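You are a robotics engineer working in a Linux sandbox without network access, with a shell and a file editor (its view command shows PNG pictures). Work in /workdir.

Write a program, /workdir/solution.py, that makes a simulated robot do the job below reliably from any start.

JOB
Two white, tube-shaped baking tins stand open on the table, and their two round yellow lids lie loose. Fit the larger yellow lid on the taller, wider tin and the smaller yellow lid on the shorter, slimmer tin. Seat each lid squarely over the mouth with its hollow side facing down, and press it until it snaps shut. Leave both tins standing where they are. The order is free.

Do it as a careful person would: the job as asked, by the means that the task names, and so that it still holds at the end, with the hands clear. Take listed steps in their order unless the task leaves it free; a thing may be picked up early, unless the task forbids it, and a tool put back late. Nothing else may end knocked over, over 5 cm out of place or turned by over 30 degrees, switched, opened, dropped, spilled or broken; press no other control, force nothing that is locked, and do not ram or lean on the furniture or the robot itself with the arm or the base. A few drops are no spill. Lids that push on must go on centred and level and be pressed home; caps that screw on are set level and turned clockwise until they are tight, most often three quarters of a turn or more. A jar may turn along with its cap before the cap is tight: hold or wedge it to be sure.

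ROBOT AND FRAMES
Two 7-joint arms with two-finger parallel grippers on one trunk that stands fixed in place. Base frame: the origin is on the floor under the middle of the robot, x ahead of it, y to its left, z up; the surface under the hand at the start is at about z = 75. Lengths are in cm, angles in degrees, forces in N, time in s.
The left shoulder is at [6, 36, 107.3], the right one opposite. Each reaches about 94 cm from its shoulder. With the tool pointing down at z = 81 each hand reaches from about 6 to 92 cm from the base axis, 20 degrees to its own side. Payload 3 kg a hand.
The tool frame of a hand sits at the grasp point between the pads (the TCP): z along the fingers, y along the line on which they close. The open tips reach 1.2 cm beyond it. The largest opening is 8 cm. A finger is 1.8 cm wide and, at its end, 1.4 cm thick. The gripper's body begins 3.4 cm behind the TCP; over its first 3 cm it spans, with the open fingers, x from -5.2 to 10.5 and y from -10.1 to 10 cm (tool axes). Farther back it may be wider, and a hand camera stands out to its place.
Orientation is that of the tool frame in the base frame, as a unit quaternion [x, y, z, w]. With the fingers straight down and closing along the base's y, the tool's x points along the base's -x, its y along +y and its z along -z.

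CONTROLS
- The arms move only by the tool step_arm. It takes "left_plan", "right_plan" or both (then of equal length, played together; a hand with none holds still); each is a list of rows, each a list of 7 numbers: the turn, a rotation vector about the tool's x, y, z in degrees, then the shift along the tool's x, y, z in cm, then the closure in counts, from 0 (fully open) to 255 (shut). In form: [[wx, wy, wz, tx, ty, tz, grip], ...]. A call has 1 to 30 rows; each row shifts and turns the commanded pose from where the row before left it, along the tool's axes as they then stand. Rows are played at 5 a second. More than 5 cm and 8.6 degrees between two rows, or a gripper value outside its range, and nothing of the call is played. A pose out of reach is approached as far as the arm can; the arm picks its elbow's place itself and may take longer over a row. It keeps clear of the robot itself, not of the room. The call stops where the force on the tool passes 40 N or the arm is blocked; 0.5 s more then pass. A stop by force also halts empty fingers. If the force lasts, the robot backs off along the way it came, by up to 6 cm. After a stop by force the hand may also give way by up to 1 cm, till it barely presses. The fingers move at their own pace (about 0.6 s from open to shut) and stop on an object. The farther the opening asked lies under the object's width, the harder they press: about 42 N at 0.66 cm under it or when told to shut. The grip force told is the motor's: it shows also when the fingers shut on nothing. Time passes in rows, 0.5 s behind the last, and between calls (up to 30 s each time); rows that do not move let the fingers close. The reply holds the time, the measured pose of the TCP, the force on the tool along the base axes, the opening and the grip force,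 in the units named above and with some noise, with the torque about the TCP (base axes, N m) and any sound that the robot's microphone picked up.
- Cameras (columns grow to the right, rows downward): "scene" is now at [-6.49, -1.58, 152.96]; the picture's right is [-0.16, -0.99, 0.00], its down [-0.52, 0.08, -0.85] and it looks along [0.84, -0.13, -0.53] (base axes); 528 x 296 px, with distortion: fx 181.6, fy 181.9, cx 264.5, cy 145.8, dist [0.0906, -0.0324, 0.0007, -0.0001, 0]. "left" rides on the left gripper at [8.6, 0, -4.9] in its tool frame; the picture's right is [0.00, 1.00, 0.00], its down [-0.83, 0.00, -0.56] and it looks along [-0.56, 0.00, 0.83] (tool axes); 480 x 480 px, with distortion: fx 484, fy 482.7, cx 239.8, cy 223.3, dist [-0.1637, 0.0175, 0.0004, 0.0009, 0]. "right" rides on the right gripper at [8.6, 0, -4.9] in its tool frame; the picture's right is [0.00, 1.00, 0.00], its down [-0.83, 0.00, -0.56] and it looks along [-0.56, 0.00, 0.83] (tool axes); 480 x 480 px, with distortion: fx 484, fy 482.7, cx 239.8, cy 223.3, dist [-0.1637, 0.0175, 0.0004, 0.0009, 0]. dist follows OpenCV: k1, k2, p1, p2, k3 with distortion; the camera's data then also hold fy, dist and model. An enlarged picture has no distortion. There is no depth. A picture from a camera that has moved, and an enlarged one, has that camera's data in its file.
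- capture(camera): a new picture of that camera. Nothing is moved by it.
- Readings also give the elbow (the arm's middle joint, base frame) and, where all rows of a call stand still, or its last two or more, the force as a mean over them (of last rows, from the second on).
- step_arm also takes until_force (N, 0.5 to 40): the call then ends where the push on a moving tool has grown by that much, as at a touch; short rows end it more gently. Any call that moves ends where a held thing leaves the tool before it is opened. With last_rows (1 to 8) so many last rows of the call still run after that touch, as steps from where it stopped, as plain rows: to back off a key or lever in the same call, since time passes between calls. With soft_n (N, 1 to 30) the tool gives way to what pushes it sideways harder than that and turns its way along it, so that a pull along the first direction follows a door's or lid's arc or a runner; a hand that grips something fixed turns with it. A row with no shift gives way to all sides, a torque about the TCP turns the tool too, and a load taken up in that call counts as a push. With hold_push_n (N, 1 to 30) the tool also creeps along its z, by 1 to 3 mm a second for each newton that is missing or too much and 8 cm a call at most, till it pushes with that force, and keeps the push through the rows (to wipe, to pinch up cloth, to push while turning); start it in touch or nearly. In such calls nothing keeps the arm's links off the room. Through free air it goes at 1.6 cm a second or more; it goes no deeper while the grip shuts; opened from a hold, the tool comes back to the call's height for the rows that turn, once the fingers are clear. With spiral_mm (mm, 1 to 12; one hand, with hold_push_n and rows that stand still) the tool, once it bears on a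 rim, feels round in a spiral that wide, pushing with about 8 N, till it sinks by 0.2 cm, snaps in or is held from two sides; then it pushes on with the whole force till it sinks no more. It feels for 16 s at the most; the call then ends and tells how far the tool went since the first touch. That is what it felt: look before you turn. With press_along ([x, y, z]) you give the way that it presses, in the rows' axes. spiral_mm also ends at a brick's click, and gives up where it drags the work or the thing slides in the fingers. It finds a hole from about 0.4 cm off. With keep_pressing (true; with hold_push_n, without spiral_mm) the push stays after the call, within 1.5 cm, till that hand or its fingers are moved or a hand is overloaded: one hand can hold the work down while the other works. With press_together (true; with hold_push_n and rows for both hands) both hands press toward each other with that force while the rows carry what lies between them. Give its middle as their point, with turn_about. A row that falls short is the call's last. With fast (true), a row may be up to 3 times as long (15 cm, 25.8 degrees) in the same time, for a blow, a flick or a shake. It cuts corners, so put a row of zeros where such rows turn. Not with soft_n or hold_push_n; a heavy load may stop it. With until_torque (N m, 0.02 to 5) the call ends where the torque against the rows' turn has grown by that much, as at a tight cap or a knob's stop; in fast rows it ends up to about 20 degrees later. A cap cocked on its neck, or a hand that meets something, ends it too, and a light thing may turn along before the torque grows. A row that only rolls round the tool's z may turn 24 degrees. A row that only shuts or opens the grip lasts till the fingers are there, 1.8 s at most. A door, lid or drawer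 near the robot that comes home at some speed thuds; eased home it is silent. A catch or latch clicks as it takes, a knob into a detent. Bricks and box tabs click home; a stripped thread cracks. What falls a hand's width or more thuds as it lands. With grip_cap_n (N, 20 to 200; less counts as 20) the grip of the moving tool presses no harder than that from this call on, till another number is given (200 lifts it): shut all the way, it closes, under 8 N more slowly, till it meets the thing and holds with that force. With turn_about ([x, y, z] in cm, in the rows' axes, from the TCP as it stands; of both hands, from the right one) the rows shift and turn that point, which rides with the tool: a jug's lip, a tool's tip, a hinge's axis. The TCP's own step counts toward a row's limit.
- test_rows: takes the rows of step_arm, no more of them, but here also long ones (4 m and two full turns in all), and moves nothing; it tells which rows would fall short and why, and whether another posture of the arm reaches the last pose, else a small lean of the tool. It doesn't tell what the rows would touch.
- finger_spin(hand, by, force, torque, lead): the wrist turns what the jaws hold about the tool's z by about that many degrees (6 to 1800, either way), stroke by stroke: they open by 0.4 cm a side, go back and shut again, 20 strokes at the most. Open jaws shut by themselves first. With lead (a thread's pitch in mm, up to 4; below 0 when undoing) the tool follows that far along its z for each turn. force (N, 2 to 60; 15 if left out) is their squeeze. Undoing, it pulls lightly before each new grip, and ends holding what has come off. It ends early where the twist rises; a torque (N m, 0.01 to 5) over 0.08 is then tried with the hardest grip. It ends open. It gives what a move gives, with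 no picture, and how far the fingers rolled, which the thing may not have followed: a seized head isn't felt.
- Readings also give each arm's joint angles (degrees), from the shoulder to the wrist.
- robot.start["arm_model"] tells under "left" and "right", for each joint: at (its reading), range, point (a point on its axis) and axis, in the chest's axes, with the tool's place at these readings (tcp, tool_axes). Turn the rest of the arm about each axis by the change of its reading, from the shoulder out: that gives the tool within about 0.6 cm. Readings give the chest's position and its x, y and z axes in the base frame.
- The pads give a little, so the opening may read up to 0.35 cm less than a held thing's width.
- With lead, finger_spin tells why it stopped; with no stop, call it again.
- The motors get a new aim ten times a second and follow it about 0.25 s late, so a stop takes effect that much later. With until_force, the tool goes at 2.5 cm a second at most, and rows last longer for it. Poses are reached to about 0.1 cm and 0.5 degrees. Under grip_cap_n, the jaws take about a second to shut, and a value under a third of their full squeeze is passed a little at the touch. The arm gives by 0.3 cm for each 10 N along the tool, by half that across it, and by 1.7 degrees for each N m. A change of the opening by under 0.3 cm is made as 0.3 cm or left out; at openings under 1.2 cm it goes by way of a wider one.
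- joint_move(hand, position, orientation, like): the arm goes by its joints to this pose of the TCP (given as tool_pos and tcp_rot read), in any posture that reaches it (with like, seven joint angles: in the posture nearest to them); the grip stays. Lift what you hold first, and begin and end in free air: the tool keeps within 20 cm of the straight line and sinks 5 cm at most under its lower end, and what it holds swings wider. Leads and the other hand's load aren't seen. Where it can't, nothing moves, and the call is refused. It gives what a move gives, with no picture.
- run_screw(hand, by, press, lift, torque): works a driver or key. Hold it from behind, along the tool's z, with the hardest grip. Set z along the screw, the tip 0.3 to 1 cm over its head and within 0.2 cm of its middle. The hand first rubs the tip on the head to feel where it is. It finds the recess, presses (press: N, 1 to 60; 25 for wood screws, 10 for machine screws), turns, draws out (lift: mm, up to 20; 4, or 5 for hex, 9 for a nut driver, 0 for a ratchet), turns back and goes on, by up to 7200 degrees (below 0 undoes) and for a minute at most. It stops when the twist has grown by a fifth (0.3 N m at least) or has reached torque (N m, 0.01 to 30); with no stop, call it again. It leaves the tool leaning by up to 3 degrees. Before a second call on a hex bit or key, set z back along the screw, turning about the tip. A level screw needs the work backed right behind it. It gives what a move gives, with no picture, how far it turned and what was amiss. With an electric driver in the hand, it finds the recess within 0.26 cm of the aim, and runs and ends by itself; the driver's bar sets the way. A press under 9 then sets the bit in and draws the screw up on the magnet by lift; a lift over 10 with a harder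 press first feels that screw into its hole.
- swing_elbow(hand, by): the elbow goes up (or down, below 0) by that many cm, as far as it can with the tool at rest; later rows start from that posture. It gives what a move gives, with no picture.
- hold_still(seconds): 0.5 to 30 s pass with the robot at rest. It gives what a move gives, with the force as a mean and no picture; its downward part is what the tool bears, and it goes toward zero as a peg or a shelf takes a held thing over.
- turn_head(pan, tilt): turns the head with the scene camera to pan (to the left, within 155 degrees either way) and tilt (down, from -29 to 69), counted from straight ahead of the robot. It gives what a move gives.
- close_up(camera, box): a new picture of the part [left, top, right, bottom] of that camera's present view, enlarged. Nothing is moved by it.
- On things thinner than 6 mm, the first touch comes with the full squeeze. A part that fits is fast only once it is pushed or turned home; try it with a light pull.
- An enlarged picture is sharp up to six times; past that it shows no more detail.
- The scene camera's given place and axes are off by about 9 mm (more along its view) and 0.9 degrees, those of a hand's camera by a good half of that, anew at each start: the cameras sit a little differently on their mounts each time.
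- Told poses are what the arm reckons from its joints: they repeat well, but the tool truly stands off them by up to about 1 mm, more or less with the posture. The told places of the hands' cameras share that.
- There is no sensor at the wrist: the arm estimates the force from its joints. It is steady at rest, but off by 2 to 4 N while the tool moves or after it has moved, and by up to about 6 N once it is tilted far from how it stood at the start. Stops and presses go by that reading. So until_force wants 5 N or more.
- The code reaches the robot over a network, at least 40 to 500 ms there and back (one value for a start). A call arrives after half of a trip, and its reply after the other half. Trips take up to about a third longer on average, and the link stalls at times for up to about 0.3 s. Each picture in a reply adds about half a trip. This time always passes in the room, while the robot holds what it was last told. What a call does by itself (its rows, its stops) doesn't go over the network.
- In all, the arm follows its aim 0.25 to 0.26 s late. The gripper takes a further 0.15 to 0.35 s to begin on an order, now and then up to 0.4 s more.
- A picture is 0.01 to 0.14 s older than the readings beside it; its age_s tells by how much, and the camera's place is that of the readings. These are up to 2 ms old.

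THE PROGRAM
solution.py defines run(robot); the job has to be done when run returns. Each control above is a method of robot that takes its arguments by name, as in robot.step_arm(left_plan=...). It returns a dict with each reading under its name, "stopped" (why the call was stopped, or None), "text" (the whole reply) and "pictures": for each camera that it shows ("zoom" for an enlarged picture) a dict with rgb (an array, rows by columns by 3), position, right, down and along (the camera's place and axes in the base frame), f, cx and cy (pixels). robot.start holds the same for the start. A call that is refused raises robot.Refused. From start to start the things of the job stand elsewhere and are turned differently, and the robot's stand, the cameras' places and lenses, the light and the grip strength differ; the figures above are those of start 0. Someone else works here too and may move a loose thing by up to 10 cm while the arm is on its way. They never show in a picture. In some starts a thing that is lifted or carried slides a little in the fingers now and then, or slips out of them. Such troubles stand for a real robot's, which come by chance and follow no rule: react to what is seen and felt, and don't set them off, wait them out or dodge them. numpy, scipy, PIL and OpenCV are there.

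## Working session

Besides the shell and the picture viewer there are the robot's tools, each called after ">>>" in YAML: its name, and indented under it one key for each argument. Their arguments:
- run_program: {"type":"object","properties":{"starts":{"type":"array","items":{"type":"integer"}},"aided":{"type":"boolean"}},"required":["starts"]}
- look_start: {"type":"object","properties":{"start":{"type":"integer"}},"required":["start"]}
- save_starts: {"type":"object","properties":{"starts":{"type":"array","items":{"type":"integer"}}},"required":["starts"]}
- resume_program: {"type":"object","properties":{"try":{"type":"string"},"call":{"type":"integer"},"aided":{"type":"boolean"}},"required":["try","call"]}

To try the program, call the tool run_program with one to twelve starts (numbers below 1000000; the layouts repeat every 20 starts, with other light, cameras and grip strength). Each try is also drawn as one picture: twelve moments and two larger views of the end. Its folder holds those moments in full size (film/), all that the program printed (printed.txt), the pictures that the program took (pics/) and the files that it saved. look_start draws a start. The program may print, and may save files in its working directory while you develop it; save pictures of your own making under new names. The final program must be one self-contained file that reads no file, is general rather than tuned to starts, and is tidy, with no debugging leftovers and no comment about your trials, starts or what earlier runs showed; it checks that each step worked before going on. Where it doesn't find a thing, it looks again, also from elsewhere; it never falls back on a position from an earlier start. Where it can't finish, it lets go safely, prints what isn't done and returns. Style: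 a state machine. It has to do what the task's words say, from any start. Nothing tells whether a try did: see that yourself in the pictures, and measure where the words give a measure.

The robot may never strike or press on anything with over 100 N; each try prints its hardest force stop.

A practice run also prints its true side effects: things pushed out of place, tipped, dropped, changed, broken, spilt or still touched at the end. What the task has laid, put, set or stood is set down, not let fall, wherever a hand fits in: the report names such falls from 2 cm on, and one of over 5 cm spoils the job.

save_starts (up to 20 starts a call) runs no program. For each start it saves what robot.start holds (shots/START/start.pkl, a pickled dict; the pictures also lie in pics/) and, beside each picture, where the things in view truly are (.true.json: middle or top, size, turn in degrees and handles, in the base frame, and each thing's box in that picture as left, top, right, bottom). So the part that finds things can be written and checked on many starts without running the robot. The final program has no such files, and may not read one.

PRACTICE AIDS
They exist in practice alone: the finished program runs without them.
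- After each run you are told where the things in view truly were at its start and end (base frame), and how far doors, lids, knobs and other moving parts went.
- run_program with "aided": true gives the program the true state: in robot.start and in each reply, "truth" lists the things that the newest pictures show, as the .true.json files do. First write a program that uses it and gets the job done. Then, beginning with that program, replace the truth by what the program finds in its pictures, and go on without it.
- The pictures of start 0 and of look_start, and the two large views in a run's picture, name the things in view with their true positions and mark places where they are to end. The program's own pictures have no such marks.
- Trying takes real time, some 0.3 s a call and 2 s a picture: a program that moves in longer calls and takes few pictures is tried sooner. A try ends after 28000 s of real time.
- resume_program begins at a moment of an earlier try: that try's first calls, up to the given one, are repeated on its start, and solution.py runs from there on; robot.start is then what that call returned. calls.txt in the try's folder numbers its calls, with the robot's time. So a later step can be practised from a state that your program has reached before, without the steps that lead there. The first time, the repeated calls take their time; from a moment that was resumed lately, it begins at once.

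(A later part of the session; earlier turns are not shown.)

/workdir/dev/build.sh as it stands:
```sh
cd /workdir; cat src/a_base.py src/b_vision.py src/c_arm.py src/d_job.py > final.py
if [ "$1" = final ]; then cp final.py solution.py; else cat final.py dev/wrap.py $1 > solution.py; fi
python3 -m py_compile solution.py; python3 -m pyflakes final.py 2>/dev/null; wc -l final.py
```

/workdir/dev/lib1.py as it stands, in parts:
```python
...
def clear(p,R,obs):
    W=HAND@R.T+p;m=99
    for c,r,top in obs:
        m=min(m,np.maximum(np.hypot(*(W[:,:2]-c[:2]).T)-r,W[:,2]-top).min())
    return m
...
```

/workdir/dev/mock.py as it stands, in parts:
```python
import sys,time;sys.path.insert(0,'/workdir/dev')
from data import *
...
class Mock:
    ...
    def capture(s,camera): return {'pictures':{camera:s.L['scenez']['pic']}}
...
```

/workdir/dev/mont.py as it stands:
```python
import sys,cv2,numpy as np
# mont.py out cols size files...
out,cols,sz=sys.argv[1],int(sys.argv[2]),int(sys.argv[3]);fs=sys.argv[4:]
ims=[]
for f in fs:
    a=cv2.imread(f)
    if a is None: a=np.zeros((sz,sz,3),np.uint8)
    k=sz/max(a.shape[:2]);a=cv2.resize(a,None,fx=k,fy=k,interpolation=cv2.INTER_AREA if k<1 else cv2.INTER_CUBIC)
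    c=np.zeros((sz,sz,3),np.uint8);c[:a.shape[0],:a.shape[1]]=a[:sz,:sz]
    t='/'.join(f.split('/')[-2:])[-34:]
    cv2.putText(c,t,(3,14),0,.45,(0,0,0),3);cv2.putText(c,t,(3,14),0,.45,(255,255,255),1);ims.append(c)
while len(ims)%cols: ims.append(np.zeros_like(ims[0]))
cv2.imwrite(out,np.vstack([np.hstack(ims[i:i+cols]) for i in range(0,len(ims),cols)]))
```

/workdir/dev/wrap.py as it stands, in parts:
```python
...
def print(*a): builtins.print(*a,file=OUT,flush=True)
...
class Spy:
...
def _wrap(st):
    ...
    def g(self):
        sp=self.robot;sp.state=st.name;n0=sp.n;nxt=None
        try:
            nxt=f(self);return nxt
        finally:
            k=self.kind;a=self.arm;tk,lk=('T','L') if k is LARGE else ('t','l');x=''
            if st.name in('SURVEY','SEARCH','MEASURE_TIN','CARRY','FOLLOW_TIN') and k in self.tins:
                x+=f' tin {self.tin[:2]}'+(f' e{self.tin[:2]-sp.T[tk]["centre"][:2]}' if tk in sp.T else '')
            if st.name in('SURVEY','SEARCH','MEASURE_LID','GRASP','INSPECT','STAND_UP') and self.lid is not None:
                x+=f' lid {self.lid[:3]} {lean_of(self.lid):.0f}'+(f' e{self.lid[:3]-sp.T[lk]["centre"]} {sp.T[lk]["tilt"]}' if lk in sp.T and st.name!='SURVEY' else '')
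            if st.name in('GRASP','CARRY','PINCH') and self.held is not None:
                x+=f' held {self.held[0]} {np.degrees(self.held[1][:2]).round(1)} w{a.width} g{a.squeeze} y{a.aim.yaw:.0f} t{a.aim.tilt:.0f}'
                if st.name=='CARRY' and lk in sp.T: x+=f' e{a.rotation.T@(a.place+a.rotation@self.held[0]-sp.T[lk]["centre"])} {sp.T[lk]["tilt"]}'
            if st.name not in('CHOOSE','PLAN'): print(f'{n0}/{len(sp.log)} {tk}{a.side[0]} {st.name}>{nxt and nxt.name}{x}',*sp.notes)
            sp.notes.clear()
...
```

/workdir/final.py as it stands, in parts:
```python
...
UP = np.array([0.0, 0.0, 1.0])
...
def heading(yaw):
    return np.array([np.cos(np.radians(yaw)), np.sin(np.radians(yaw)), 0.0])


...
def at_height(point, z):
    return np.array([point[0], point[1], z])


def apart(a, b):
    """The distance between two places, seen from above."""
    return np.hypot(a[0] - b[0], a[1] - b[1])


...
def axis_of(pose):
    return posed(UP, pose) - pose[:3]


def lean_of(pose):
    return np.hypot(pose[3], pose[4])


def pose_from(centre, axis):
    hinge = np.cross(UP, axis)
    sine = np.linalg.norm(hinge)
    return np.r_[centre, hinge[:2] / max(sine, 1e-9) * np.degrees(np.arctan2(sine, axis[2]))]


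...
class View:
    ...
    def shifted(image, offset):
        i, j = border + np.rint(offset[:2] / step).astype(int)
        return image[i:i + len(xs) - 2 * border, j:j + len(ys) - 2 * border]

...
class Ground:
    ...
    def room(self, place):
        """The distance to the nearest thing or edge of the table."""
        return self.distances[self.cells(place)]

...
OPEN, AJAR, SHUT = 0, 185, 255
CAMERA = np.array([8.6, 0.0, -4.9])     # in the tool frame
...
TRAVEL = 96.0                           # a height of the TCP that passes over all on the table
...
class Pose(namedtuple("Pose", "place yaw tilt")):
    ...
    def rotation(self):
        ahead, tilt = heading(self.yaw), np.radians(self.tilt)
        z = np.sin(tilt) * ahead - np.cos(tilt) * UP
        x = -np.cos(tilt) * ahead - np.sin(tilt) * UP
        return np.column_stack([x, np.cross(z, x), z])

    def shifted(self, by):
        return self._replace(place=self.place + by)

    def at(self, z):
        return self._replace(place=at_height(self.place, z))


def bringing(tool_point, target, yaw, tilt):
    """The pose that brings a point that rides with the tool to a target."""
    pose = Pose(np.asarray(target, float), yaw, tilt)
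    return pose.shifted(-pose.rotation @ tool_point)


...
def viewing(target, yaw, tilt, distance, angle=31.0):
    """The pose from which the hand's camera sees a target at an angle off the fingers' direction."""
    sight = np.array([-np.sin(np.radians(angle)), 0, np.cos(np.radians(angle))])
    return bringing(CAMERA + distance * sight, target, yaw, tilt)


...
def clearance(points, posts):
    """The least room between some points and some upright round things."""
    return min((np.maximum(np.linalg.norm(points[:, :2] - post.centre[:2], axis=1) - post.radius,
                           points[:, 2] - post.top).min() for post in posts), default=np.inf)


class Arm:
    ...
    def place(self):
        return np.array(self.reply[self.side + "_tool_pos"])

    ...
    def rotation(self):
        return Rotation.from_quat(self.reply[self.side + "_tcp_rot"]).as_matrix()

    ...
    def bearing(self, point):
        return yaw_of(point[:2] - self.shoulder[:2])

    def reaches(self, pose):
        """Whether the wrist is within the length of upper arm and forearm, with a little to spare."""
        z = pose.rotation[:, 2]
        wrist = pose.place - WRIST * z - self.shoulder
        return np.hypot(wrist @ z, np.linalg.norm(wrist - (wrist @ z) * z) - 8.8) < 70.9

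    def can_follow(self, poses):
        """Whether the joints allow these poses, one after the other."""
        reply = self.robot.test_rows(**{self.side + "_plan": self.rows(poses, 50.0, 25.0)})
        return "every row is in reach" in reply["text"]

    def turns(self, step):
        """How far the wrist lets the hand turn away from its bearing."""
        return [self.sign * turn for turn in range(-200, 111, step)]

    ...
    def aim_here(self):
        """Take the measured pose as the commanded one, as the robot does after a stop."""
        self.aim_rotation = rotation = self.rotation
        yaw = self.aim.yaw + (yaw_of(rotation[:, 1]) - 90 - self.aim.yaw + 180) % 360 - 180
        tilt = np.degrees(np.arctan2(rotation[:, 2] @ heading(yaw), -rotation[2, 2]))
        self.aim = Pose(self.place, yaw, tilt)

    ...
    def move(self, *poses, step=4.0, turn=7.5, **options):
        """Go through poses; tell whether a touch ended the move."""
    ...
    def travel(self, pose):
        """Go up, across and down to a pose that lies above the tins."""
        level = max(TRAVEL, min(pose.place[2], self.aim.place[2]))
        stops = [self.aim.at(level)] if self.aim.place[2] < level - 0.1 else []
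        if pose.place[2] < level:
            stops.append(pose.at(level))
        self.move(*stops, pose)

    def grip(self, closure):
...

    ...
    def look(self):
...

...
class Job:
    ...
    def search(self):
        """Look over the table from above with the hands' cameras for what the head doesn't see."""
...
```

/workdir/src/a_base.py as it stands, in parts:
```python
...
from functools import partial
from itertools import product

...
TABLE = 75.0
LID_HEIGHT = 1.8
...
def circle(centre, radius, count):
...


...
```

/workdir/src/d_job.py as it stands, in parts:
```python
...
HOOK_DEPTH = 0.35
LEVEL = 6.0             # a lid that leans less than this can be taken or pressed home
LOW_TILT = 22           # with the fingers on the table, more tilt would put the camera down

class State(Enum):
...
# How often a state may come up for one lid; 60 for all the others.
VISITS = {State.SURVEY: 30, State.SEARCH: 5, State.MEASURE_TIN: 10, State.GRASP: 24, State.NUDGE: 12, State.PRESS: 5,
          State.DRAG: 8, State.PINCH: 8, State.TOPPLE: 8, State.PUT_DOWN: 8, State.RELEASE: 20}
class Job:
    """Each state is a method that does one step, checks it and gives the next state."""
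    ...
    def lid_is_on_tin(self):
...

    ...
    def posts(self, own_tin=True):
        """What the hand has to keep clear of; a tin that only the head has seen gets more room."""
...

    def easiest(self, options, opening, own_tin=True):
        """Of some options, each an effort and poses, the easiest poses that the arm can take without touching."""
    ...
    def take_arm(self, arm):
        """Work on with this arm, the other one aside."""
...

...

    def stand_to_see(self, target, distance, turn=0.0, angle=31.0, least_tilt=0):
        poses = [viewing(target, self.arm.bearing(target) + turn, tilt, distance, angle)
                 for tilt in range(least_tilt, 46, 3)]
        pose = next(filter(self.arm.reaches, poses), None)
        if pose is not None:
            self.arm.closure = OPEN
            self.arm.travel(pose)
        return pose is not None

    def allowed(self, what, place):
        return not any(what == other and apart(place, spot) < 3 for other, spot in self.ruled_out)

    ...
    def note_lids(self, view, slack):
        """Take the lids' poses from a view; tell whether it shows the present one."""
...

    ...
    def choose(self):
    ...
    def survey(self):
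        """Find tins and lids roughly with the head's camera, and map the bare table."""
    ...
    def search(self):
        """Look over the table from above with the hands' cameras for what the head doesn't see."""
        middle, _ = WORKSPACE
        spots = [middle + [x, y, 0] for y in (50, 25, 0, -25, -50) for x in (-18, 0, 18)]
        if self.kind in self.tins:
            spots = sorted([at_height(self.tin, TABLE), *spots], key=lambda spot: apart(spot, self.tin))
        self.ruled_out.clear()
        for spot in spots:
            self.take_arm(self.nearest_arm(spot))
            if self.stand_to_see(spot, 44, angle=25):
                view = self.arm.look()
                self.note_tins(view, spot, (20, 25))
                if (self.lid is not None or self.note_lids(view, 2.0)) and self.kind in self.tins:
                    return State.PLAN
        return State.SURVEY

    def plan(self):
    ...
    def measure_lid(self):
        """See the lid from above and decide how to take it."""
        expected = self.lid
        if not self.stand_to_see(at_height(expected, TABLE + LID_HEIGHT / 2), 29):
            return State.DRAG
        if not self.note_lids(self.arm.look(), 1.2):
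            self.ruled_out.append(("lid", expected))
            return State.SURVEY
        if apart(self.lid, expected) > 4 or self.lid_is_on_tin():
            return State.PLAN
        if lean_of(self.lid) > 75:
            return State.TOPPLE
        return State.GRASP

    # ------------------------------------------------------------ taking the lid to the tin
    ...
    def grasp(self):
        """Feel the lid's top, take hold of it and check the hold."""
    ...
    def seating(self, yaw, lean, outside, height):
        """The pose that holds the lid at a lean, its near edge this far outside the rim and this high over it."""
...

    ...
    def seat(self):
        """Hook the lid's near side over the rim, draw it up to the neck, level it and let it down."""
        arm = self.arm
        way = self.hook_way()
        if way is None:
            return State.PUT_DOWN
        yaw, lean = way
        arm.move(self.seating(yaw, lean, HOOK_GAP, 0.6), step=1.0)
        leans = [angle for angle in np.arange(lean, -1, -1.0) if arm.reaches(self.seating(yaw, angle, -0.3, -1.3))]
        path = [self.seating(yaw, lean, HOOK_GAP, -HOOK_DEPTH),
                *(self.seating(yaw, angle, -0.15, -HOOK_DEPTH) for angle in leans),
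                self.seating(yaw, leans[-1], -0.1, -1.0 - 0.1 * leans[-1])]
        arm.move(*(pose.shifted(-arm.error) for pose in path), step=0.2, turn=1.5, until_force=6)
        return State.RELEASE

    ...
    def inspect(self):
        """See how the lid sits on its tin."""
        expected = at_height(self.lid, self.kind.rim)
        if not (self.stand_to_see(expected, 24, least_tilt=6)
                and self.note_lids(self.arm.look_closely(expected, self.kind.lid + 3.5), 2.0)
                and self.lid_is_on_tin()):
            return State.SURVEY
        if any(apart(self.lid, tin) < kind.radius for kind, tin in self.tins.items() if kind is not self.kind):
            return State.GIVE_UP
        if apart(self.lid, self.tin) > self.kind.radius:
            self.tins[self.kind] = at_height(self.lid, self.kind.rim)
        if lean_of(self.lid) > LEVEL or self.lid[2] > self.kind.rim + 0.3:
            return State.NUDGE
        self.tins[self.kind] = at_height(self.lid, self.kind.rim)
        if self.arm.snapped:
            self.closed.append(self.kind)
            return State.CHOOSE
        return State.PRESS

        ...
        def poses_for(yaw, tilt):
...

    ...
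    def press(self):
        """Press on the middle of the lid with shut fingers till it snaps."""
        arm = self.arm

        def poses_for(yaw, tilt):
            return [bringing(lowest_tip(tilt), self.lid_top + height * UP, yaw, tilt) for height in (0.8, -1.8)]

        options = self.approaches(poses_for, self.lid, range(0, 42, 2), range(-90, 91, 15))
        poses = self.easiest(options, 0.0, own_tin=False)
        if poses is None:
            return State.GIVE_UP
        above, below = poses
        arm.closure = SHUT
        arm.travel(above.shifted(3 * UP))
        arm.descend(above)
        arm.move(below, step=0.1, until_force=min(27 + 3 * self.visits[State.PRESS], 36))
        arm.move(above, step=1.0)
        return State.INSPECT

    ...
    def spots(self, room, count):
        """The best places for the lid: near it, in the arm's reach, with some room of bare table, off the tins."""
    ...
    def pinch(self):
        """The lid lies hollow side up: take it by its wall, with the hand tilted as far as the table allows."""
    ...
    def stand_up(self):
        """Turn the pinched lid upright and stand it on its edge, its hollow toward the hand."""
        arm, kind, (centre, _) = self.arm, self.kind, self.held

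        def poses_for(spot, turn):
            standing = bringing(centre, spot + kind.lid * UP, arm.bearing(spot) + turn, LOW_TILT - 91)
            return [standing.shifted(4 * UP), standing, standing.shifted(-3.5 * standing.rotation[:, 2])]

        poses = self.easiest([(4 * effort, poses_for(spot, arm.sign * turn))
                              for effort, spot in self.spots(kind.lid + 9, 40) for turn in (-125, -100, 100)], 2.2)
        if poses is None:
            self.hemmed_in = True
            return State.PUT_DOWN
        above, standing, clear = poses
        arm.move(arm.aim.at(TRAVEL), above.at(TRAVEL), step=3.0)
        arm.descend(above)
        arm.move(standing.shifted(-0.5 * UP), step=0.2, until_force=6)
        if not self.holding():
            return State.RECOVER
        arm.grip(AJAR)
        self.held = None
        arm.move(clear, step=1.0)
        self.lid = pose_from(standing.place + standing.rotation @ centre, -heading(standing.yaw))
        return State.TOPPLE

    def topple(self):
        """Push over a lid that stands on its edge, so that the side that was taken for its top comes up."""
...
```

```bash
cd /workdir && cat > dev/sub.py <<'E'
def sub(path, old, new):
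    path='/workdir/src/'+path
    s=open(path).read()
    assert s.count(old)==1, (path, old, s.count(old))
    open(path,'w').write(s.replace(old,new))
E
python3 - <<'E'
import sys;sys.path.insert(0,'/workdir/dev')
from sub import sub
p='d_job.py'
sub(p,"for height in (0.8, -1.8)]","for height in (0.5, -3.5)]")
sub(p,"arm.move(below, step=0.1, until_force=min(27 + 3 * self.visits[State.PRESS], 36))","arm.move(below, step=0.135, until_force=30 if self.visits[State.PRESS] == 1 else 34)")
sub(p,'''                *(self.seating(yaw, angle, -0.15, -HOOK_DEPTH) for angle in leans),
                self.seating(yaw, leans[-1], -0.1, -1.0 - 0.1 * leans[-1])]
''','''                *(self.seating(yaw, angle, -0.15, -HOOK_DEPTH) for angle in leans)]
        if leans[-1] < 3:
            path.append(self.seating(yaw, leans[-1], -0.1, -1.0))
''')
sub(p,'''            return State.NUDGE
        self.tins''','''            nearly_level = lean_of(self.lid) < 1.5 * LEVEL and 2 * self.visits[State.PRESS] <= self.visits[State.NUDGE]
            return State.PRESS if nearly_level else State.NUDGE
        self.tins''')
sub(p,"State.NUDGE: 12, State.PRESS: 5,","State.NUDGE: 12, State.PRESS: 8,")
E
cat > dev/x5.py <<'E'
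# staged mishaps: MODES[kind] is done to the lid once, the first time it is held
_carry=Job.carry
def carry(self):
    a,k=self.arm,self.kind;mode=MODES.pop(k.name,None)
    if mode is None: return _carry(self)
    rng=np.random.default_rng(int(abs(self.robot.start['left_tool_pos'][0])*1000)+int(k.height))
    c,_=self.held
    try:
        if mode=='invert':
            spot=self.spots(k.lid+11,1)[0][1]
            for turn,tilt in product((100,-100,-125),(-135,-120)):
                p=bringing(c,at_height(spot,101),a.bearing(spot)+a.sign*turn,tilt)
                if a.can_follow([p._replace(tilt=0),p]): break
            a.move(a.aim.at(101),p._replace(tilt=0),p,step=4);a.grip(OPEN);a.grip(OPEN);a.move(p.shifted(-4*p.rotation[:,2]),p._replace(tilt=0).at(104))
        if mode in('near','lean'):
            for ang in rng.permutation(np.arange(0,360,20)):
                spot=self.tin+(k.lid+k.radius+.3)*heading(ang)
                if mode=='near' and self.ground.room(spot)<6: continue
                if mode=='lean' and self.ground.room(spot)<10: continue
                yaw=a.bearing(spot)+(ang+180-a.bearing(spot)+a.sign*45+180)%360-180-a.sign*45
                p=bringing(c,at_height(spot,80.5 if mode=='near' else 83),yaw,20 if mode=='near' else 38)
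                if a.reaches(p) and a.can_follow([p.at(TRAVEL),p]): break
            print('angle',ang);a.move(a.aim.at(TRAVEL),p.at(TRAVEL));a.move(p,step=1,until_force=8);a.grip(OPEN);a.move(a.aim.shifted(-3*a.aim.rotation[:,2]))
        if mode=='faketin':
            self.tins[k]=self.tin+8*heading(a.bearing(self.tin)+rng.uniform(100,260));return _carry(self)
    except Interrupted as e: print('staging',e);a.aim_here();a.grip(OPEN)
    self.held=None;print('staged',mode,self.robot.notes);self.robot.notes.clear()
    return State.SURVEY
Job.carry=carry
E
echo "MODES={'large':'invert','small':'near'}" > /tmp/m1.py; bash dev/build.sh "dev/x5.py /tmp/m1.py"
```

```text
1257 final.py
```

>>> run_program:
  starts: [83,101,107,108]
  aided: true

```text
start 83: the program ran to its end; ended at 271 s after 159 calls; force stops 0; side effects: none; picture: runs/036_start83/film.png
truly, at the start (base frame, cm): cocoa tin middle [80.3, -5.7, 81.3], turned -34.0 degrees; empty baking powder tin middle [72.9, -43.1, 80.0], turned 49.0 degrees; lid middle [65.0, 16.0, 75.9], turned -90.0 degrees; lid middle [63.0, -12.0, 75.9], turned -90.0 degrees; lid middle [87.0, 27.0, 85.3], turned -80.0 degrees; choc spread jar middle [87.0, 27.0, 80.5], turned -80.0 degrees; teaspoon middle [85.0, 15.0, 75.7], turned -15.0 degrees
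truly, at the end (base frame, cm): cocoa tin middle [81.1, -5.1, 81.3], turned -34.0 degrees; empty baking powder tin middle [72.9, -43.1, 80.0], turned 48.0 degrees; lid middle [72.9, -43.1, 84.5], turned -113.0 degrees
truly, parts that move: kitchen scale tare button slides from 0 (shut) to 2 (open) mm: -0 at the start, -0 to -0 on the way, -0 at the end

start 101: the program ran to its end; ended at 397 s after 238 calls; force stops 0; side effects: none; picture: runs/036_start101/film.png
truly, at the start (base frame, cm): cocoa tin middle [57.8, 6.9, 81.3], turned 173.0 degrees; empty baking powder tin middle [54.6, -26.5, 80.0], turned 155.0 degrees; lid middle [60.0, 21.0, 75.9], turned -90.0 degrees; lid middle [58.0, -7.0, 75.9], turned -90.0 degrees; lid middle [82.0, 32.0, 85.3], turned -80.0 degrees; teaspoon middle [80.0, 20.0, 75.7], turned -15.0 degrees; choc spread jar middle [82.0, 32.0, 80.5], turned -80.0 degrees
truly, at the end (base frame, cm): cocoa tin middle [57.8, 6.8, 81.3], turned 174.0 degrees; empty baking powder tin middle [54.6, -26.5, 80.0], turned 155.0 degrees
truly, parts that move: kitchen scale tare button slides from 0 (shut) to 2 (open) mm: -0 at the start, -0 to -0 on the way, -0 at the end; dial turns from 0 (shut) to 355 (open) degrees: 0 at the start, 0 to 0 on the way, 0 at the end

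start 107: the program ran to its end; ended at 215 s after 147 calls; force stops 0; side effects: none; picture: runs/036_start107/film.png
truly, at the start (base frame, cm): cocoa tin middle [66.5, -0.5, 81.3], turned 99.0 degrees; empty baking powder tin middle [65.1, -35.7, 80.0], turned 103.0 degrees; lid middle [63.0, -12.0, 75.9], turned -90.0 degrees
truly, at the end (base frame, cm): cocoa tin middle [66.6, -0.5, 81.3], turned 97.0 degrees; empty baking powder tin middle [65.1, -35.7, 80.0], turned 103.0 degrees; lid middle [65.1, -35.7, 84.5], turned -132.0 degrees
truly, parts that move: kitchen scale tare button slides from 0 (shut) to 2 (open) mm: -0 at the start, -0 to -0 on the way, -0 at the end

start 108: the program ran to its end; ended at 252 s after 158 calls; force stops 0; side effects: none; picture: runs/036_start108/film.png
truly, at the start (base frame, cm): cocoa tin middle [63.9, -2.2, 81.3], turned 164.0 degrees; empty baking powder tin middle [61.9, -28.3, 80.0], turned -59.0 degrees; lid middle [65.0, 16.0, 75.9], turned -90.0 degrees; lid middle [63.0, -12.0, 75.9], turned -90.0 degrees
truly, at the end (base frame, cm): cocoa tin middle [63.9, -2.3, 81.3], turned 165.0 degrees; empty baking powder tin middle [61.9, -28.3, 80.0], turned -59.0 degrees; lid middle [61.9, -28.3, 84.5], turned -161.0 degrees
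```

```bash
cd /workdir && cat > dev/brief.sh <<'E'
# only the unusual lines of a run
for d in /workdir/runs/$1_*; do echo "== $(basename $d)"; sed -e 's/stopped in row//' -e 's/; the comm.*//' -e 's/the held thing left the tool/LOST/' -e 's/ held \[[^]]*\] \[[^]]*\]//' $d/out.txt | grep -v -E "SURVEY>PLAN|MEASURE_TIN>PLAN|GRASP>CARRY|SEAT>RELEASE|RELEASE>INSPECT|INSPECT>CHOOSE|FINISH|PRESS>INSPECT snap|CARRY>SEAT|RECOVER>SURVEY|CARRY>None|NUDGE>INSPECT$|is pressed home${3:+|$3}" | cut -c1-${2:-130}; done
E
bash dev/brief.sh 036
```

```text
== 036_start101
16/10 Tl MEASURE_LID>GRASP lid [59.91 20.99 76.13] 0 e[-0.09 -0.01  0.23] 0
staged invert ['thud']
41/14 Tl MEASURE_LID>GRASP lid [60.88 29.33 76.2 ] 4 e[-0.12 -0.07  0.3 ] 180
43/15 Tl GRASP>PINCH lid [60.9  29.45 76.23] 4 e[-0.1   0.05  0.33] 180
50/15 Tl PINCH>STAND_UP w0.34 g37.7 y-7 t22
56/15 Tl STAND_UP>TOPPLE lid [60.9  29.45 79.3 ] 90 e[-0.1   0.05  3.4 ] 180 touch
62/15 Tl TOPPLE>SURVEY
70/18 Tl MEASURE_LID>GRASP lid [63.52 25.3  76.03] 0 e[ 0.02 -0.2   0.13] 180
72/19 Tl GRASP>PINCH lid [63.56 25.41 76.04] 2 e[ 0.06 -0.09  0.14] 180
79/19 Tl PINCH>STAND_UP w0.36 g38.1 y-10 t22
85/19 Tl STAND_UP>TOPPLE lid [60.56 25.41 79.3 ] 90 e[-2.94 -0.09  3.4 ] 180 touch
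91/19 Tl TOPPLE>SURVEY
99/22 Tl MEASURE_LID>GRASP lid [63.59 29.44 76.08] 0 e[-0.11  0.04  0.18] 0
122/27 Tl INSPECT>PRESS lid [57.83  6.81 87.22] 0 e[0.03 0.01 0.12] 0
148/39 tr MEASURE_LID>GRASP lid [57.99 -7.07 76.01] 0 e[-0.01 -0.07  0.11] 0
angle 20
staged near []
172/43 tr MEASURE_LID>SURVEY
174/45 tr SURVEY>SEARCH tin [ 54.66 -26.52] e[ 0.06 -0.02]
178/48 tr SEARCH>PLAN tin [ 54.66 -26.52] e[ 0.06 -0.02] lid [ 61.23 -24.25  76.35] 0 e[-0.07 -0.15  0.45] 0
184/49 tr MEASURE_LID>SURVEY
186/51 tr SURVEY>SEARCH tin [ 54.66 -26.52] e[ 0.06 -0.02]
190/54 tr SEARCH>PLAN tin [ 54.66 -26.52] e[ 0.06 -0.02] lid [ 61.24 -24.25  76.4 ] 0 e[-0.06 -0.15  0.5 ] 0
196/55 tr MEASURE_LID>SURVEY
198/57 tr SURVEY>SEARCH tin [ 54.66 -26.52] e[ 0.06 -0.02]
202/60 tr SEARCH>PLAN tin [ 54.66 -26.52] e[ 0.06 -0.02] lid [ 61.2  -24.25  76.37] 0 e[-0.1  -0.15  0.47] 0
208/61 tr MEASURE_LID>SURVEY
210/63 tr SURVEY>SEARCH tin [ 54.66 -26.52] e[ 0.06 -0.02]
214/66 tr SEARCH>PLAN tin [ 54.66 -26.52] e[ 0.06 -0.02] lid [ 61.16 -24.26  76.42] 0 e[-0.14 -0.16  0.52] 0
220/67 tr MEASURE_LID>SURVEY
222/69 tr SURVEY>SEARCH tin [ 54.66 -26.52] e[ 0.06 -0.02]
226/72 tr SEARCH>PLAN tin [ 54.66 -26.52] e[ 0.06 -0.02] lid [ 61.2  -24.24  76.44] 0 e[-0.1  -0.14  0.54] 0
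232/73 tr MEASURE_LID>SURVEY
234/75 tr SURVEY>SEARCH tin [ 54.66 -26.52] e[ 0.06 -0.02]
Giving up on the small lid.
238/75 tr GIVE_UP>CHOOSE
The small lid is NOT fitted.
time 396.7
== 036_start107
16/10 Tl MEASURE_LID>GRASP lid [64.91 16.06 76.06] 0 e[-0.09  0.06  0.16] 0
staged invert ['thud']
41/14 Tl MEASURE_LID>GRASP lid [67.34 10.14 76.05] 0 e[-0.06  0.04  0.15] 0
64/19 Tl INSPECT>PRESS lid [66.62 -0.39 87.16] 0 e[0.02 0.01 0.06] 0
90/31 tr MEASURE_LID>GRASP lid [ 62.91 -12.09  76.01] 0 e[-0.09 -0.09  0.11] 0
angle 180
staged near []
113/35 tr MEASURE_LID>GRASP lid [ 57.84 -35.74  76.14] 0 e[-0.26 -0.04  0.24] 0
135/40 tr INSPECT>PRESS lid [ 64.99 -35.75  85.24] 9 e[-0.01 -0.05 -0.06] 7
time 214.9
== 036_start108
16/10 Tl MEASURE_LID>GRASP lid [64.9  15.94 76.13] 0 e[-0.1  -0.06  0.23] 0
staged invert ['thud']
52/21 Tl MEASURE_LID>GRASP lid [69.5   7.56 76.16] 0 e[-0.1  -0.04  0.26] 0
75/26 Tl INSPECT>PRESS lid [63.91 -2.39 87.19] 0 e[ 0.01 -0.09  0.09] 0
101/38 tr MEASURE_LID>GRASP lid [ 63.05 -12.12  76.03] 0 e[ 0.05 -0.12  0.13] 0
angle 300
staged near []
124/42 tr MEASURE_LID>GRASP lid [ 65.56 -34.58  76.1 ] 0 e[-0.04 -0.08  0.2 ] 0
146/47 tr INSPECT>PRESS lid [ 62.01 -28.39  84.55] 0 e[ 0.11 -0.09 -0.05] 0
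time 252.4
== 036_start83
16/10 Tr MEASURE_LID>GRASP lid [64.98 15.85 76.1 ] 0 e[-0.02 -0.15  0.2 ] 0
staged invert ['thud']
41/14 Tr MEASURE_LID>GRASP lid [64.21  8.48 76.13] 0 e[ 0.01 -0.12  0.23] 0
64/19 Tr INSPECT>PRESS lid [81.06 -5.15 87.22] 0 e[-0.04 -0.05  0.12] 0
90/31 tr MEASURE_LID>GRASP lid [ 62.93 -12.09  76.07] 0 e[-0.07 -0.09  0.17] 0
angle 220
staged near []
113/35 tr MEASURE_LID>GRASP lid [ 67.97 -47.26  76.11] 0 e[-0.13  0.04  0.21] 0
115/35 tr GRASP>DRAG lid [ 67.97 -47.26  76.11] 0 e[-0.13  0.04  0.21] 0
115/35 tr DRAG>SURVEY touch
125/38 tr MEASURE_LID>GRASP lid [ 66.87 -48.93  76.05] 0 e[-0.03  0.07  0.15] 0
147/43 tr INSPECT>PRESS lid [ 72.91 -43.11  84.62] 0 e[ 0.01 -0.01  0.02] 0
time 270.5
```

```bash
cd /workdir && sed -n 6,16p runs/036_start83/out.txt | cut -c1-170; ls runs/036_start101/ | grep png | sed -n '41,49p' | tr '\n' ' '; python3 dev/mont.py /tmp/m.png 4 300 runs/036_start101/14*.png runs/036_start101/17*.png runs/036_start101/42*.png runs/036_start101/47*.png; sed -n 56,68p runs/036_start101/calls.txt | tr '\n' ';'
```

```text
37/13 Tr SURVEY>PLAN tin [80.35 -5.74] e[-0.75 -0.64] lid [66.86  7.33 75.67] 0
41/14 Tr MEASURE_LID>GRASP lid [64.21  8.48 76.13] 0 e[ 0.01 -0.12  0.23] 0
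43/15 Tr GRASP>CARRY lid [64.23  8.61 75.96] 0 e[0.03 0.01 0.06] 0 held [-1.31  0.01  1.78] [-0.3  0. ] w7.7 g17.4 y37 t0 touch
56/16 Tr CARRY>SEAT tin [81.12 -5.14] e[ 0.02 -0.04] held [-1.9  -0.06  1.85] [1.2 0. ] w7.7 g17.9 y22 t7 e[-0.11 -0.03  0.06] 7
59/16 Tr SEAT>RELEASE
61/17 Tr RELEASE>INSPECT
64/19 Tr INSPECT>PRESS lid [81.06 -5.15 87.22] 0 e[-0.04 -0.05  0.12] 0
67/19 Tr PRESS>INSPECT snap touch
72/21 Tr INSPECT>CHOOSE lid [81.15 -5.16 87.13] 0 e[ 0.05 -0.06  0.13] 0
75/23 tr SURVEY>PLAN tin [ 75.5 -45. ] e[ 2.6 -1.9] lid [ 64.28 -13.29  77.24] 0
79/30 tr MEASURE_TIN>PLAN tin [ 72.92 -43.11] e[ 0.02 -0.01]
40SURVEY.png 41SURVEY.png 42MEASURE_LID.png 43SURVEY.png 44SURVEY.png 45SEARCH.png 46SEARCH.png 47SEARCH.png 48MEASURE_LID.png 56 93.7 s step_arm;57 94.0 s test_rows;58 99.9 s step_arm;59 105.5 s step_arm;60 110.8 s step_arm;61 112.3 s step_arm;62 113.7 s step_arm;63 114.0 s test_rows;64 118.8 s step_arm;65 124.6 s step_arm;66 127.2 s step_arm;67 130.3 s step_arm;68 131.5 s turn_head;
```

View /tmp/m.png

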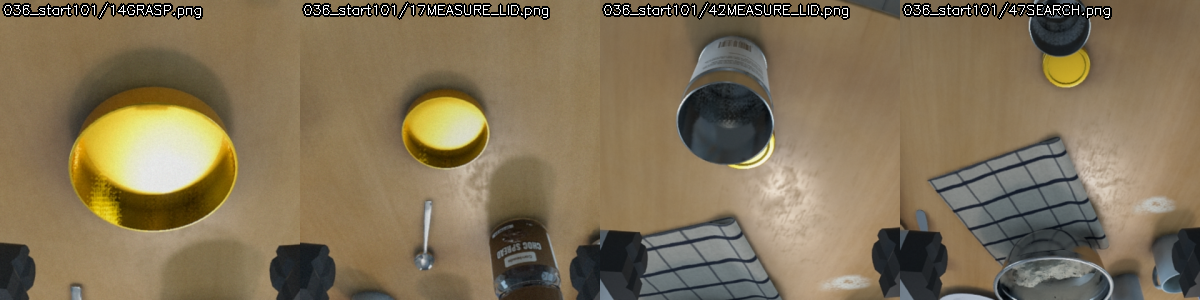

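```bash
cd /workdir && python3 - <<'E'
import sys;sys.path.insert(0,'/workdir/dev')
from sub import sub
p='d_job.py'
sub(p,'''    def stand_to_see(self, target, distance, turn=0.0, angle=31.0, least_tilt=0):
        poses = [viewing(target, self.arm.bearing(target) + turn, tilt, distance, angle)
                 for tilt in range(least_tilt, 46, 3)]
        pose = next(filter(self.arm.reaches, poses), None)
        if pose is not None:
            self.arm.closure = OPEN
            self.arm.travel(pose)
        return pose is not None
''','''    def stand_to_see(self, target, distance, turn=0.0, angle=31.0, least_tilt=0):
        """Point the hand's camera at a target, turned off its bearing; tell whether that was in reach."""
        arm = self.arm
        poses = [viewing(target, arm.bearing(target) + turn, tilt, distance, angle) for tilt in range(least_tilt, 46, 3)]
        pose = next(filter(arm.reaches, poses), None)
        if pose is None or abs(turn) > 60 and not arm.can_follow([pose]):
            return False
        arm.closure = OPEN
        arm.travel(pose)
        return True
''')
sub(p,'''        expected = self.lid
        if not self.stand_to_see(at_height(expected, TABLE + LID_HEIGHT / 2), 29):
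            return State.DRAG
        if not self.note_lids(self.arm.look(), 1.2):
            self.ruled_out.append(("lid", expected))
            return State.SURVEY
''','''        arm, expected = self.arm, self.lid
        target = at_height(expected, TABLE + LID_HEIGHT / 2)

        def hindrance(turn):
            pose = viewing(target, arm.bearing(target) + turn, 0, 29)
            sights = np.linspace(circle(target, self.kind.lid, 12), pose.place + pose.rotation @ CAMERA, 16)
            return abs(turn) + 40 * sum(clearance(sight, self.posts()) < 0 for sight in sights.swapaxes(0, 1))

        stands = (turn for turn in sorted(arm.turns(50), key=hindrance) if self.stand_to_see(target, 29, turn))
        views = (arm.look() for _ in islice(stands, 3))
        if not any(self.note_lids(view, 1.2) for view in views):
            if self.lid is not None:
                return State.DRAG
            self.ruled_out.append(("lid", expected))
            return State.SURVEY
''')
sub('a_base.py','from itertools import product','from itertools import islice, product')
sub(p,"arm.bearing(spot) + turn, LOW_TILT - 91)","arm.bearing(spot) + turn, LOW_TILT - UPRIGHT)")
sub(p,"LOW_TILT = 22 ","UPRIGHT = 91\nLOW_TILT = 22 ")
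E
cat > dev/x6.py <<'E'
def run(robot):
    global UPRIGHT
    sp=Spy(robot);j=Job(sp);j.choose();_play=Arm.play
    def play(s,rows,**o):
        r=_play(s,rows,**o)
        if sp.state in('STAND_UP','TOPPLE') and s.place[2]<97 and (len(rows)<30 or r):
            sp.T.clear();s.look();sp.capture(camera='scene');L=sp.T.get('L');print('    ',s.place,s.width,L and (L['centre'],L['tilt']))
        return r
    j.survey();j.take_arm(j.arms[0]);Arm.play=play
    for UPRIGHT in (91,97,102,91,97):
        j.measure_lid()
        if j.grasp() is not State.PINCH: break
        j.pinch();print('angle',UPRIGHT);j.stand_up()
        j.lid[3:]*=-1;j.topple();j.survey();j.take_arm(j.arms[0])
    for e in sp.log: cv2.imwrite(e['tag']+'.png',e['pic']['rgb'][:,:,::-1])
E
bash dev/build.sh dev/x6.py; sed -n 4,6p runs/036_start101/out.txt | cut -c1-100
```

```text
1269 final.py
18/11 Tl GRASP>CARRY lid [59.99 21.   75.95] 0 e[-0.01  0.    0.05] 0 held [-1.35 -0.03  1.78] [-0. 
staged invert ['thud']
37/13 Tr SURVEY>PLAN tin [57.83  6.87] e[ 0.03 -0.03] lid [59.84 29.83 74.98] 0
```

>>> resume_program:
  try: "036_start101"
  call: 38
  aided: true

```text
start 101: the program crashed; ended at 210 s after 93 calls; force stops 0; side effects: none; picture: runs/037_start101/film.png
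truly, at the start (base frame, cm): cocoa tin middle [57.8, 6.9, 81.3], turned 173.0 degrees; empty baking powder tin middle [54.6, -26.5, 80.0], turned 155.0 degrees; lid middle [60.0, 21.0, 75.9], turned -90.0 degrees; lid middle [58.0, -7.0, 75.9], turned -90.0 degrees; lid middle [82.0, 32.0, 85.3], turned -80.0 degrees; teaspoon middle [80.0, 20.0, 75.7], turned -15.0 degrees; choc spread jar middle [82.0, 32.0, 80.5], turned -80.0 degrees
truly, at the end (base frame, cm): cocoa tin middle [57.8, 6.9, 81.3], turned 173.0 degrees; empty baking powder tin middle [54.6, -26.5, 80.0], turned 155.0 degrees
truly, parts that move: kitchen scale tare button slides from 0 (shut) to 2 (open) mm: -0 at the start, -0 to -0 on the way, -0 at the end; dial turns from 0 (shut) to 355 (open) degrees: 0 at the start, 0 to 0 on the way, 0 at the end
Traceback (most recent call last):
  File "solution.py", line 1346, in run
    j.measure_lid()
    ~~~~~~~~~~~~~^^
  File "solution.py", line 1315, in g
    nxt=f(self);return nxt
  File "solution.py", line 856, in measure_lid
    target = at_height(expected, TABLE + LID_HEIGHT / 2)
  File "solution.py", line 52, in at_height
    return np.array([point[0], point[1], z])
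                     ~~~~~^^^
TypeError: 'NoneType' object is not subscriptable
```

```bash
cd /workdir && grep -v -E "SURVEY>|GRASP>" runs/037_start101/out.txt | cut -c1-110
```

```text
3/3 Tl MEASURE_LID>GRASP lid [60.73 29.44 76.56] 5 e[-0.27  0.04  0.66] 180
12/4 Tl PINCH>STAND_UP held [ 0.16 -4.17  1.06] [21.3 -0.4] w0.36 g37.9 y-7 t22
angle 91
     [56.73 30.45 95.91] 0.36 ([60.8, 29.9, 95.7], 90)
     [56.64 30.48 83.37] 0.36 ([60.7, 29.9, 83.2], 90)
     [56.61 30.52 79.44] 0.36 ([60.7, 29.9, 79.3], 90)
     [56.61 30.51 79.43] 2.16 ([61.3, 30.0, 79.2], 90)
     [56.33 33.58 80.68] 2.16 ([61.2, 30.0, 79.2], 90)
18/14 Tl STAND_UP>TOPPLE lid [60.74 29.55 79.3 ] 90 e[-0.46 -0.45  0.1 ] 90 touch
     [60.61 32.95 95.93] 0.0 ([61.2, 30.0, 79.2], 90)
     [60.61 32.93 83.15] 0.0 ([61.2, 30.0, 79.2], 90)
     [60.89 27.97 83.13] 0.0 None
34/20 Tl TOPPLE>SURVEY
48/23 Tl MEASURE_LID>GRASP lid [61.65 24.64 76.38] 4
57/24 Tl PINCH>STAND_UP held [ 0.09 -4.17  1.11] [21.4  0.4] w0.39 g38.3 y-11 t22
angle 97
     [57.73 25.84 95.98] 0.39 ([61.7, 24.9, 96.0], 84)
     [57.66 25.73 83.46] 0.39 ([61.7, 24.8, 83.4], 84)
     [57.64 25.76 79.39] 0.39 ([61.7, 24.8, 79.3], 84)
     [57.64 25.76 79.39] 2.18 ([60.8, 19.7, 75.9], 180)
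     [57.69 29.33 80.35] 2.18 ([60.8, 19.7, 75.9], 180)
63/34 Tl STAND_UP>TOPPLE lid [61.7  24.73 79.3 ] 90 e[0.9  5.03 3.4 ] 180 touch
     [61.85 28.21 95.94] 0.0 ([60.8, 19.7, 75.9], 180)
     [61.85 28.21 83.18] 0.0 ([60.8, 19.7, 75.9], 180)
     [61.64 23.15 83.3 ] 0.0 ([60.8, 19.7, 75.9], 180)
79/40 Tl TOPPLE>SURVEY
93/42 Tl MEASURE_LID>None
```

```bash
cd /workdir && cat > dev/x6.py <<'E'
def run(robot):
    global UPRIGHT
    sp=Spy(robot);j=Job(sp);j.choose()
    def find():
        if j.survey() is State.SEARCH: j.search()
        j.take_arm(j.arms[0])
    find()
    for UPRIGHT in (90,89,90,89,90,89,91,88):
        j.measure_lid()
        if j.grasp() is not State.PINCH: break
        j.pinch();j.stand_up();sp.T.clear();j.arm.look();L=sp.T.get('L');print('ANGLE',UPRIGHT,L and (np.array(L['centre'])-j.lid[:3],L['tilt']))
        j.lid[3:]*=-1;j.topple();find()
    for e in sp.log: cv2.imwrite(e['tag']+'.png',e['pic']['rgb'][:,:,::-1])
E
bash dev/build.sh dev/x6.py
```

```text
1269 final.py
```

>>> resume_program:
  try: "036_start101"
  call: 38
  aided: true

```text
start 101: the program ran to its end; ended at 348 s after 126 calls; force stops 0; side effects: none; picture: runs/038_start101/film.png
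truly, at the start (base frame, cm): cocoa tin middle [57.8, 6.9, 81.3], turned 173.0 degrees; empty baking powder tin middle [54.6, -26.5, 80.0], turned 155.0 degrees; lid middle [60.0, 21.0, 75.9], turned -90.0 degrees; lid middle [58.0, -7.0, 75.9], turned -90.0 degrees; lid middle [82.0, 32.0, 85.3], turned -80.0 degrees; teaspoon middle [80.0, 20.0, 75.7], turned -15.0 degrees; choc spread jar middle [82.0, 32.0, 80.5], turned -80.0 degrees
truly, at the end (base frame, cm): cocoa tin middle [57.8, 6.9, 81.3], turned 173.0 degrees; empty baking powder tin middle [54.6, -26.5, 80.0], turned 155.0 degrees; lid middle [70.7, 20.4, 79.3], turned 169.0 degrees; lid middle [82.0, 32.0, 85.3], turned -80.0 degrees; choc spread jar middle [82.0, 32.0, 80.5], turned -80.0 degrees; teaspoon middle [80.0, 20.0, 75.7], turned -15.0 degrees; lid middle [58.0, -7.0, 75.9], turned -90.0 degrees; kitchen scale tare button middle [85.8, 44.9, 76.9], slid to -0.0 (shut 0.0, open 0.2); mug middle [98.9, 6.3, 79.8], turned -20.0 degrees; salt drum lid middle [106.5, 20.5, 92.8], turned -65.0 degrees
truly, parts that move: kitchen scale tare button slides from 0 (shut) to 2 (open) mm: -0 at the start, -0 to -0 on the way, -0 at the end; dial turns from 0 (shut) to 355 (open) degrees: 0 at the start, 0 to 0 on the way, 0 at the end
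```

```bash
cd /workdir && grep -E "ANGLE|SEARCH>|None" runs/038_start101/out.txt | cut -c1-110
```

```text
ANGLE 90 (array([ 0.52,  0.47, -0.1 ]), 90)
ANGLE 89 (array([ 0.47,  0.24, -0.1 ]), 90)
ANGLE 90 (array([ 0.52,  0.27, -0.1 ]), 90)
ANGLE 89 (array([ 3.22, -0.36,  0.  ]), 90)
```

```bash
cd /workdir && python3 - <<'E'
import sys;sys.path.insert(0,'/workdir/dev')
from sub import sub
p='d_job.py'
sub(p,"UPRIGHT = 91\n","")
sub(p,'''arm.bearing(spot) + turn, LOW_TILT - UPRIGHT)
            return [standing.shifted(4 * UP), standing, standing.shifted(-3.5 * standing.rotation[:, 2])]

        poses = self.easiest([(4 * effort, poses_for(spot, arm.sign * turn))
                              for effort, spot in self.spots(kind.lid + 9, 40) for turn in (-125, -100, 100)], 2.2)
''','''arm.bearing(spot) + turn, LOW_TILT - 89.5)
            return [standing.shifted(4 * UP), standing, standing.shifted(3.5 * heading(standing.yaw))]

        poses = self.easiest([(4 * effort, poses_for(spot, arm.sign * turn))
                              for effort, spot in self.spots(kind.lid + 10, 40) for turn in (-125, -100, 100)], 3.6)
''')
sub(p,'''        arm.grip(AJAR)
        self.held = None
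        arm.move(clear, step=1.0)
        self.lid = pose_from(standing.place + standing.rotation @ centre, -heading(standing.yaw))
        return State.TOPPLE
''','''        arm.grip(140)
        arm.grip(140)
        self.held = None
        arm.move(clear.at(arm.aim.place[2]), step=0.7)
        self.lid = pose_from(standing.place + standing.rotation @ centre, -heading(standing.yaw))
        return State.MEASURE_LID
''')
sub(p,'''        if apart(self.lid, expected) > 4 or self.lid_is_on_tin():
            return State.PLAN
        if lean_of(self.lid) > 75:
            return State.TOPPLE
        return State.GRASP
''','''        standing = lean_of(self.lid) > 75
        if standing and axis_of(self.lid) @ axis_of(expected) < 0:
            self.lid[3:] *= -1      # its outline doesn't tell the top from the hollow side
        if apart(self.lid, expected) > 4 or self.lid_is_on_tin():
            return State.PLAN
        return State.TOPPLE if standing else State.GRASP
''')
E
sed -i "s/            if st.name not in('CHOOSE','PLAN'): print/            if st.name=='DRAG': x+=f' from {self.lid[:2]} to {a.aim.place[:2]} y{a.aim.yaw:.0f} t{a.aim.tilt:.0f}'\n&/" dev/wrap.py
cat > dev/x6.py <<'E'
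def run(robot):
    sp=Spy(robot);j=Job(sp);j.choose()
    def find():
        if j.survey() is State.SEARCH: j.search()
        j.take_arm(j.arms[0])
    find()
    for i in range(7):
        j.measure_lid()
        if j.grasp() is not State.PINCH: break
        j.pinch();j.stand_up();was=j.lid.copy();st=j.measure_lid();L=sp.T.get('L');print('STOOD',st.name,round(j.arm.aim.yaw),L and (np.array(L['centre'])-was[:3],L['tilt']),axis_of(was),axis_of(j.lid))
        if st is State.PLAN: st=j.measure_lid()
        if st is State.TOPPLE: j.lid[3:]*=-1;j.topple()
        find()
    for e in sp.log: cv2.imwrite(e['tag']+'.png',e['pic']['rgb'][:,:,::-1])
E
bash dev/build.sh dev/x6.py
```

```text
1270 final.py
```

>>> resume_program:
  try: "036_start101"
  call: 38
  aided: true

```text
start 101: the program ran to its end; ended at 584 s after 227 calls; force stops 0; side effects: none; picture: runs/039_start101/film.png
truly, at the start (base frame, cm): cocoa tin middle [57.8, 6.9, 81.3], turned 173.0 degrees; empty baking powder tin middle [54.6, -26.5, 80.0], turned 155.0 degrees; lid middle [60.0, 21.0, 75.9], turned -90.0 degrees; lid middle [58.0, -7.0, 75.9], turned -90.0 degrees; lid middle [82.0, 32.0, 85.3], turned -80.0 degrees; teaspoon middle [80.0, 20.0, 75.7], turned -15.0 degrees; choc spread jar middle [82.0, 32.0, 80.5], turned -80.0 degrees
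truly, at the end (base frame, cm): cocoa tin middle [57.8, 6.9, 81.3], turned 173.0 degrees; empty baking powder tin middle [54.6, -26.5, 80.0], turned 155.0 degrees
truly, parts that move: kitchen scale tare button slides from 0 (shut) to 2 (open) mm: -0 at the start, -0 to -0 on the way, -0 at the end; dial turns from 0 (shut) to 355 (open) degrees: 0 at the start, 0 to 0 on the way, 0 at the end
```

```bash
cd /workdir && grep -E "STOOD|SEARCH>|None|LID>[^G]" runs/039_start101/out.txt | cut -c1-130
```

```text
25/5 Tl MEASURE_LID>TOPPLE lid [61.31 30.08 79.38] 90 e[0.01 0.08 0.18] 90
STOOD TOPPLE -7 (array([ 0.53,  0.47, -0.1 ]), 90) [ 0.06 -1.    0.  ] [ 0.11 -0.99 -0.  ]
57/10 Tl MEASURE_LID>TOPPLE lid [62.47 25.09 79.3 ] 91 e[ 0.17 -0.01 -0.  ] 90
STOOD TOPPLE -11 (array([0.5, 0.3, 0. ]), 90) [-0.02 -1.    0.  ] [ 0.01 -1.   -0.01]
89/15 Tl MEASURE_LID>PLAN lid [62.5  17.99 76.53] 0 e[-0.2  -0.01  0.63] 180
STOOD PLAN -13 (array([ 0.24, -4.97, -3.4 ]), 180) [-0.05 -1.    0.  ] [-0.  0.  1.]
97/19 Tl SEARCH>PLAN tin [55.5   7.25] e[-2.3   0.35] lid [63.09 18.13 75.55] 0 e[ 0.39  0.13 -0.35] 180
121/22 Tl MEASURE_LID>TOPPLE lid [58.02 24.66 79.4 ] 93 e[0.02 0.26 0.1 ] 90
STOOD TOPPLE -12 (array([-1.86,  0.22,  0.  ]), 90) [-0.04 -1.    0.  ] [-0.19 -0.98 -0.04]
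153/27 Tl MEASURE_LID>TOPPLE lid [59.69 25.76 79.3 ] 91 e[ 0.09  0.06 -0.  ] 90
STOOD TOPPLE -11 (array([-0.32,  0.24,  0.  ]), 90) [-0.02 -1.    0.  ] [-0.02 -1.   -0.01]
185/32 Tl MEASURE_LID>TOPPLE lid [62.64 23.6  79.2 ] 91 e[0.14 0.   0.  ] 90
STOOD TOPPLE -13 (array([ 0.64,  0.19, -0.1 ]), 90) [-0.05 -1.    0.  ] [-0.02 -1.   -0.01]
217/37 Tl MEASURE_LID>TOPPLE lid [57.74 25.09 79.32] 92 e[0.04 0.19 0.12] 90
STOOD TOPPLE -12 (array([-1.88,  0.47, -0.1 ]), 90) [-0.04 -1.    0.  ] [-0.17 -0.98 -0.04]
```

```bash
cd /workdir && python3 - <<'E'
import sys;sys.path.insert(0,'/workdir/dev')
from sub import sub
p='d_job.py'
sub(p,'''and self.kind in self.tins:
                    return State.PLAN
''','''and self.kind in self.tins:
                    del self.visits[State.SEARCH]
                    return State.PLAN
''')
sub(p,"State.SEARCH: 5,","State.SEARCH: 2,")
E
echo "MODES={'large':'near','small':'lean'}" > /tmp/m1.py; bash dev/build.sh "dev/x5.py /tmp/m1.py"
```

```text
1271 final.py
```

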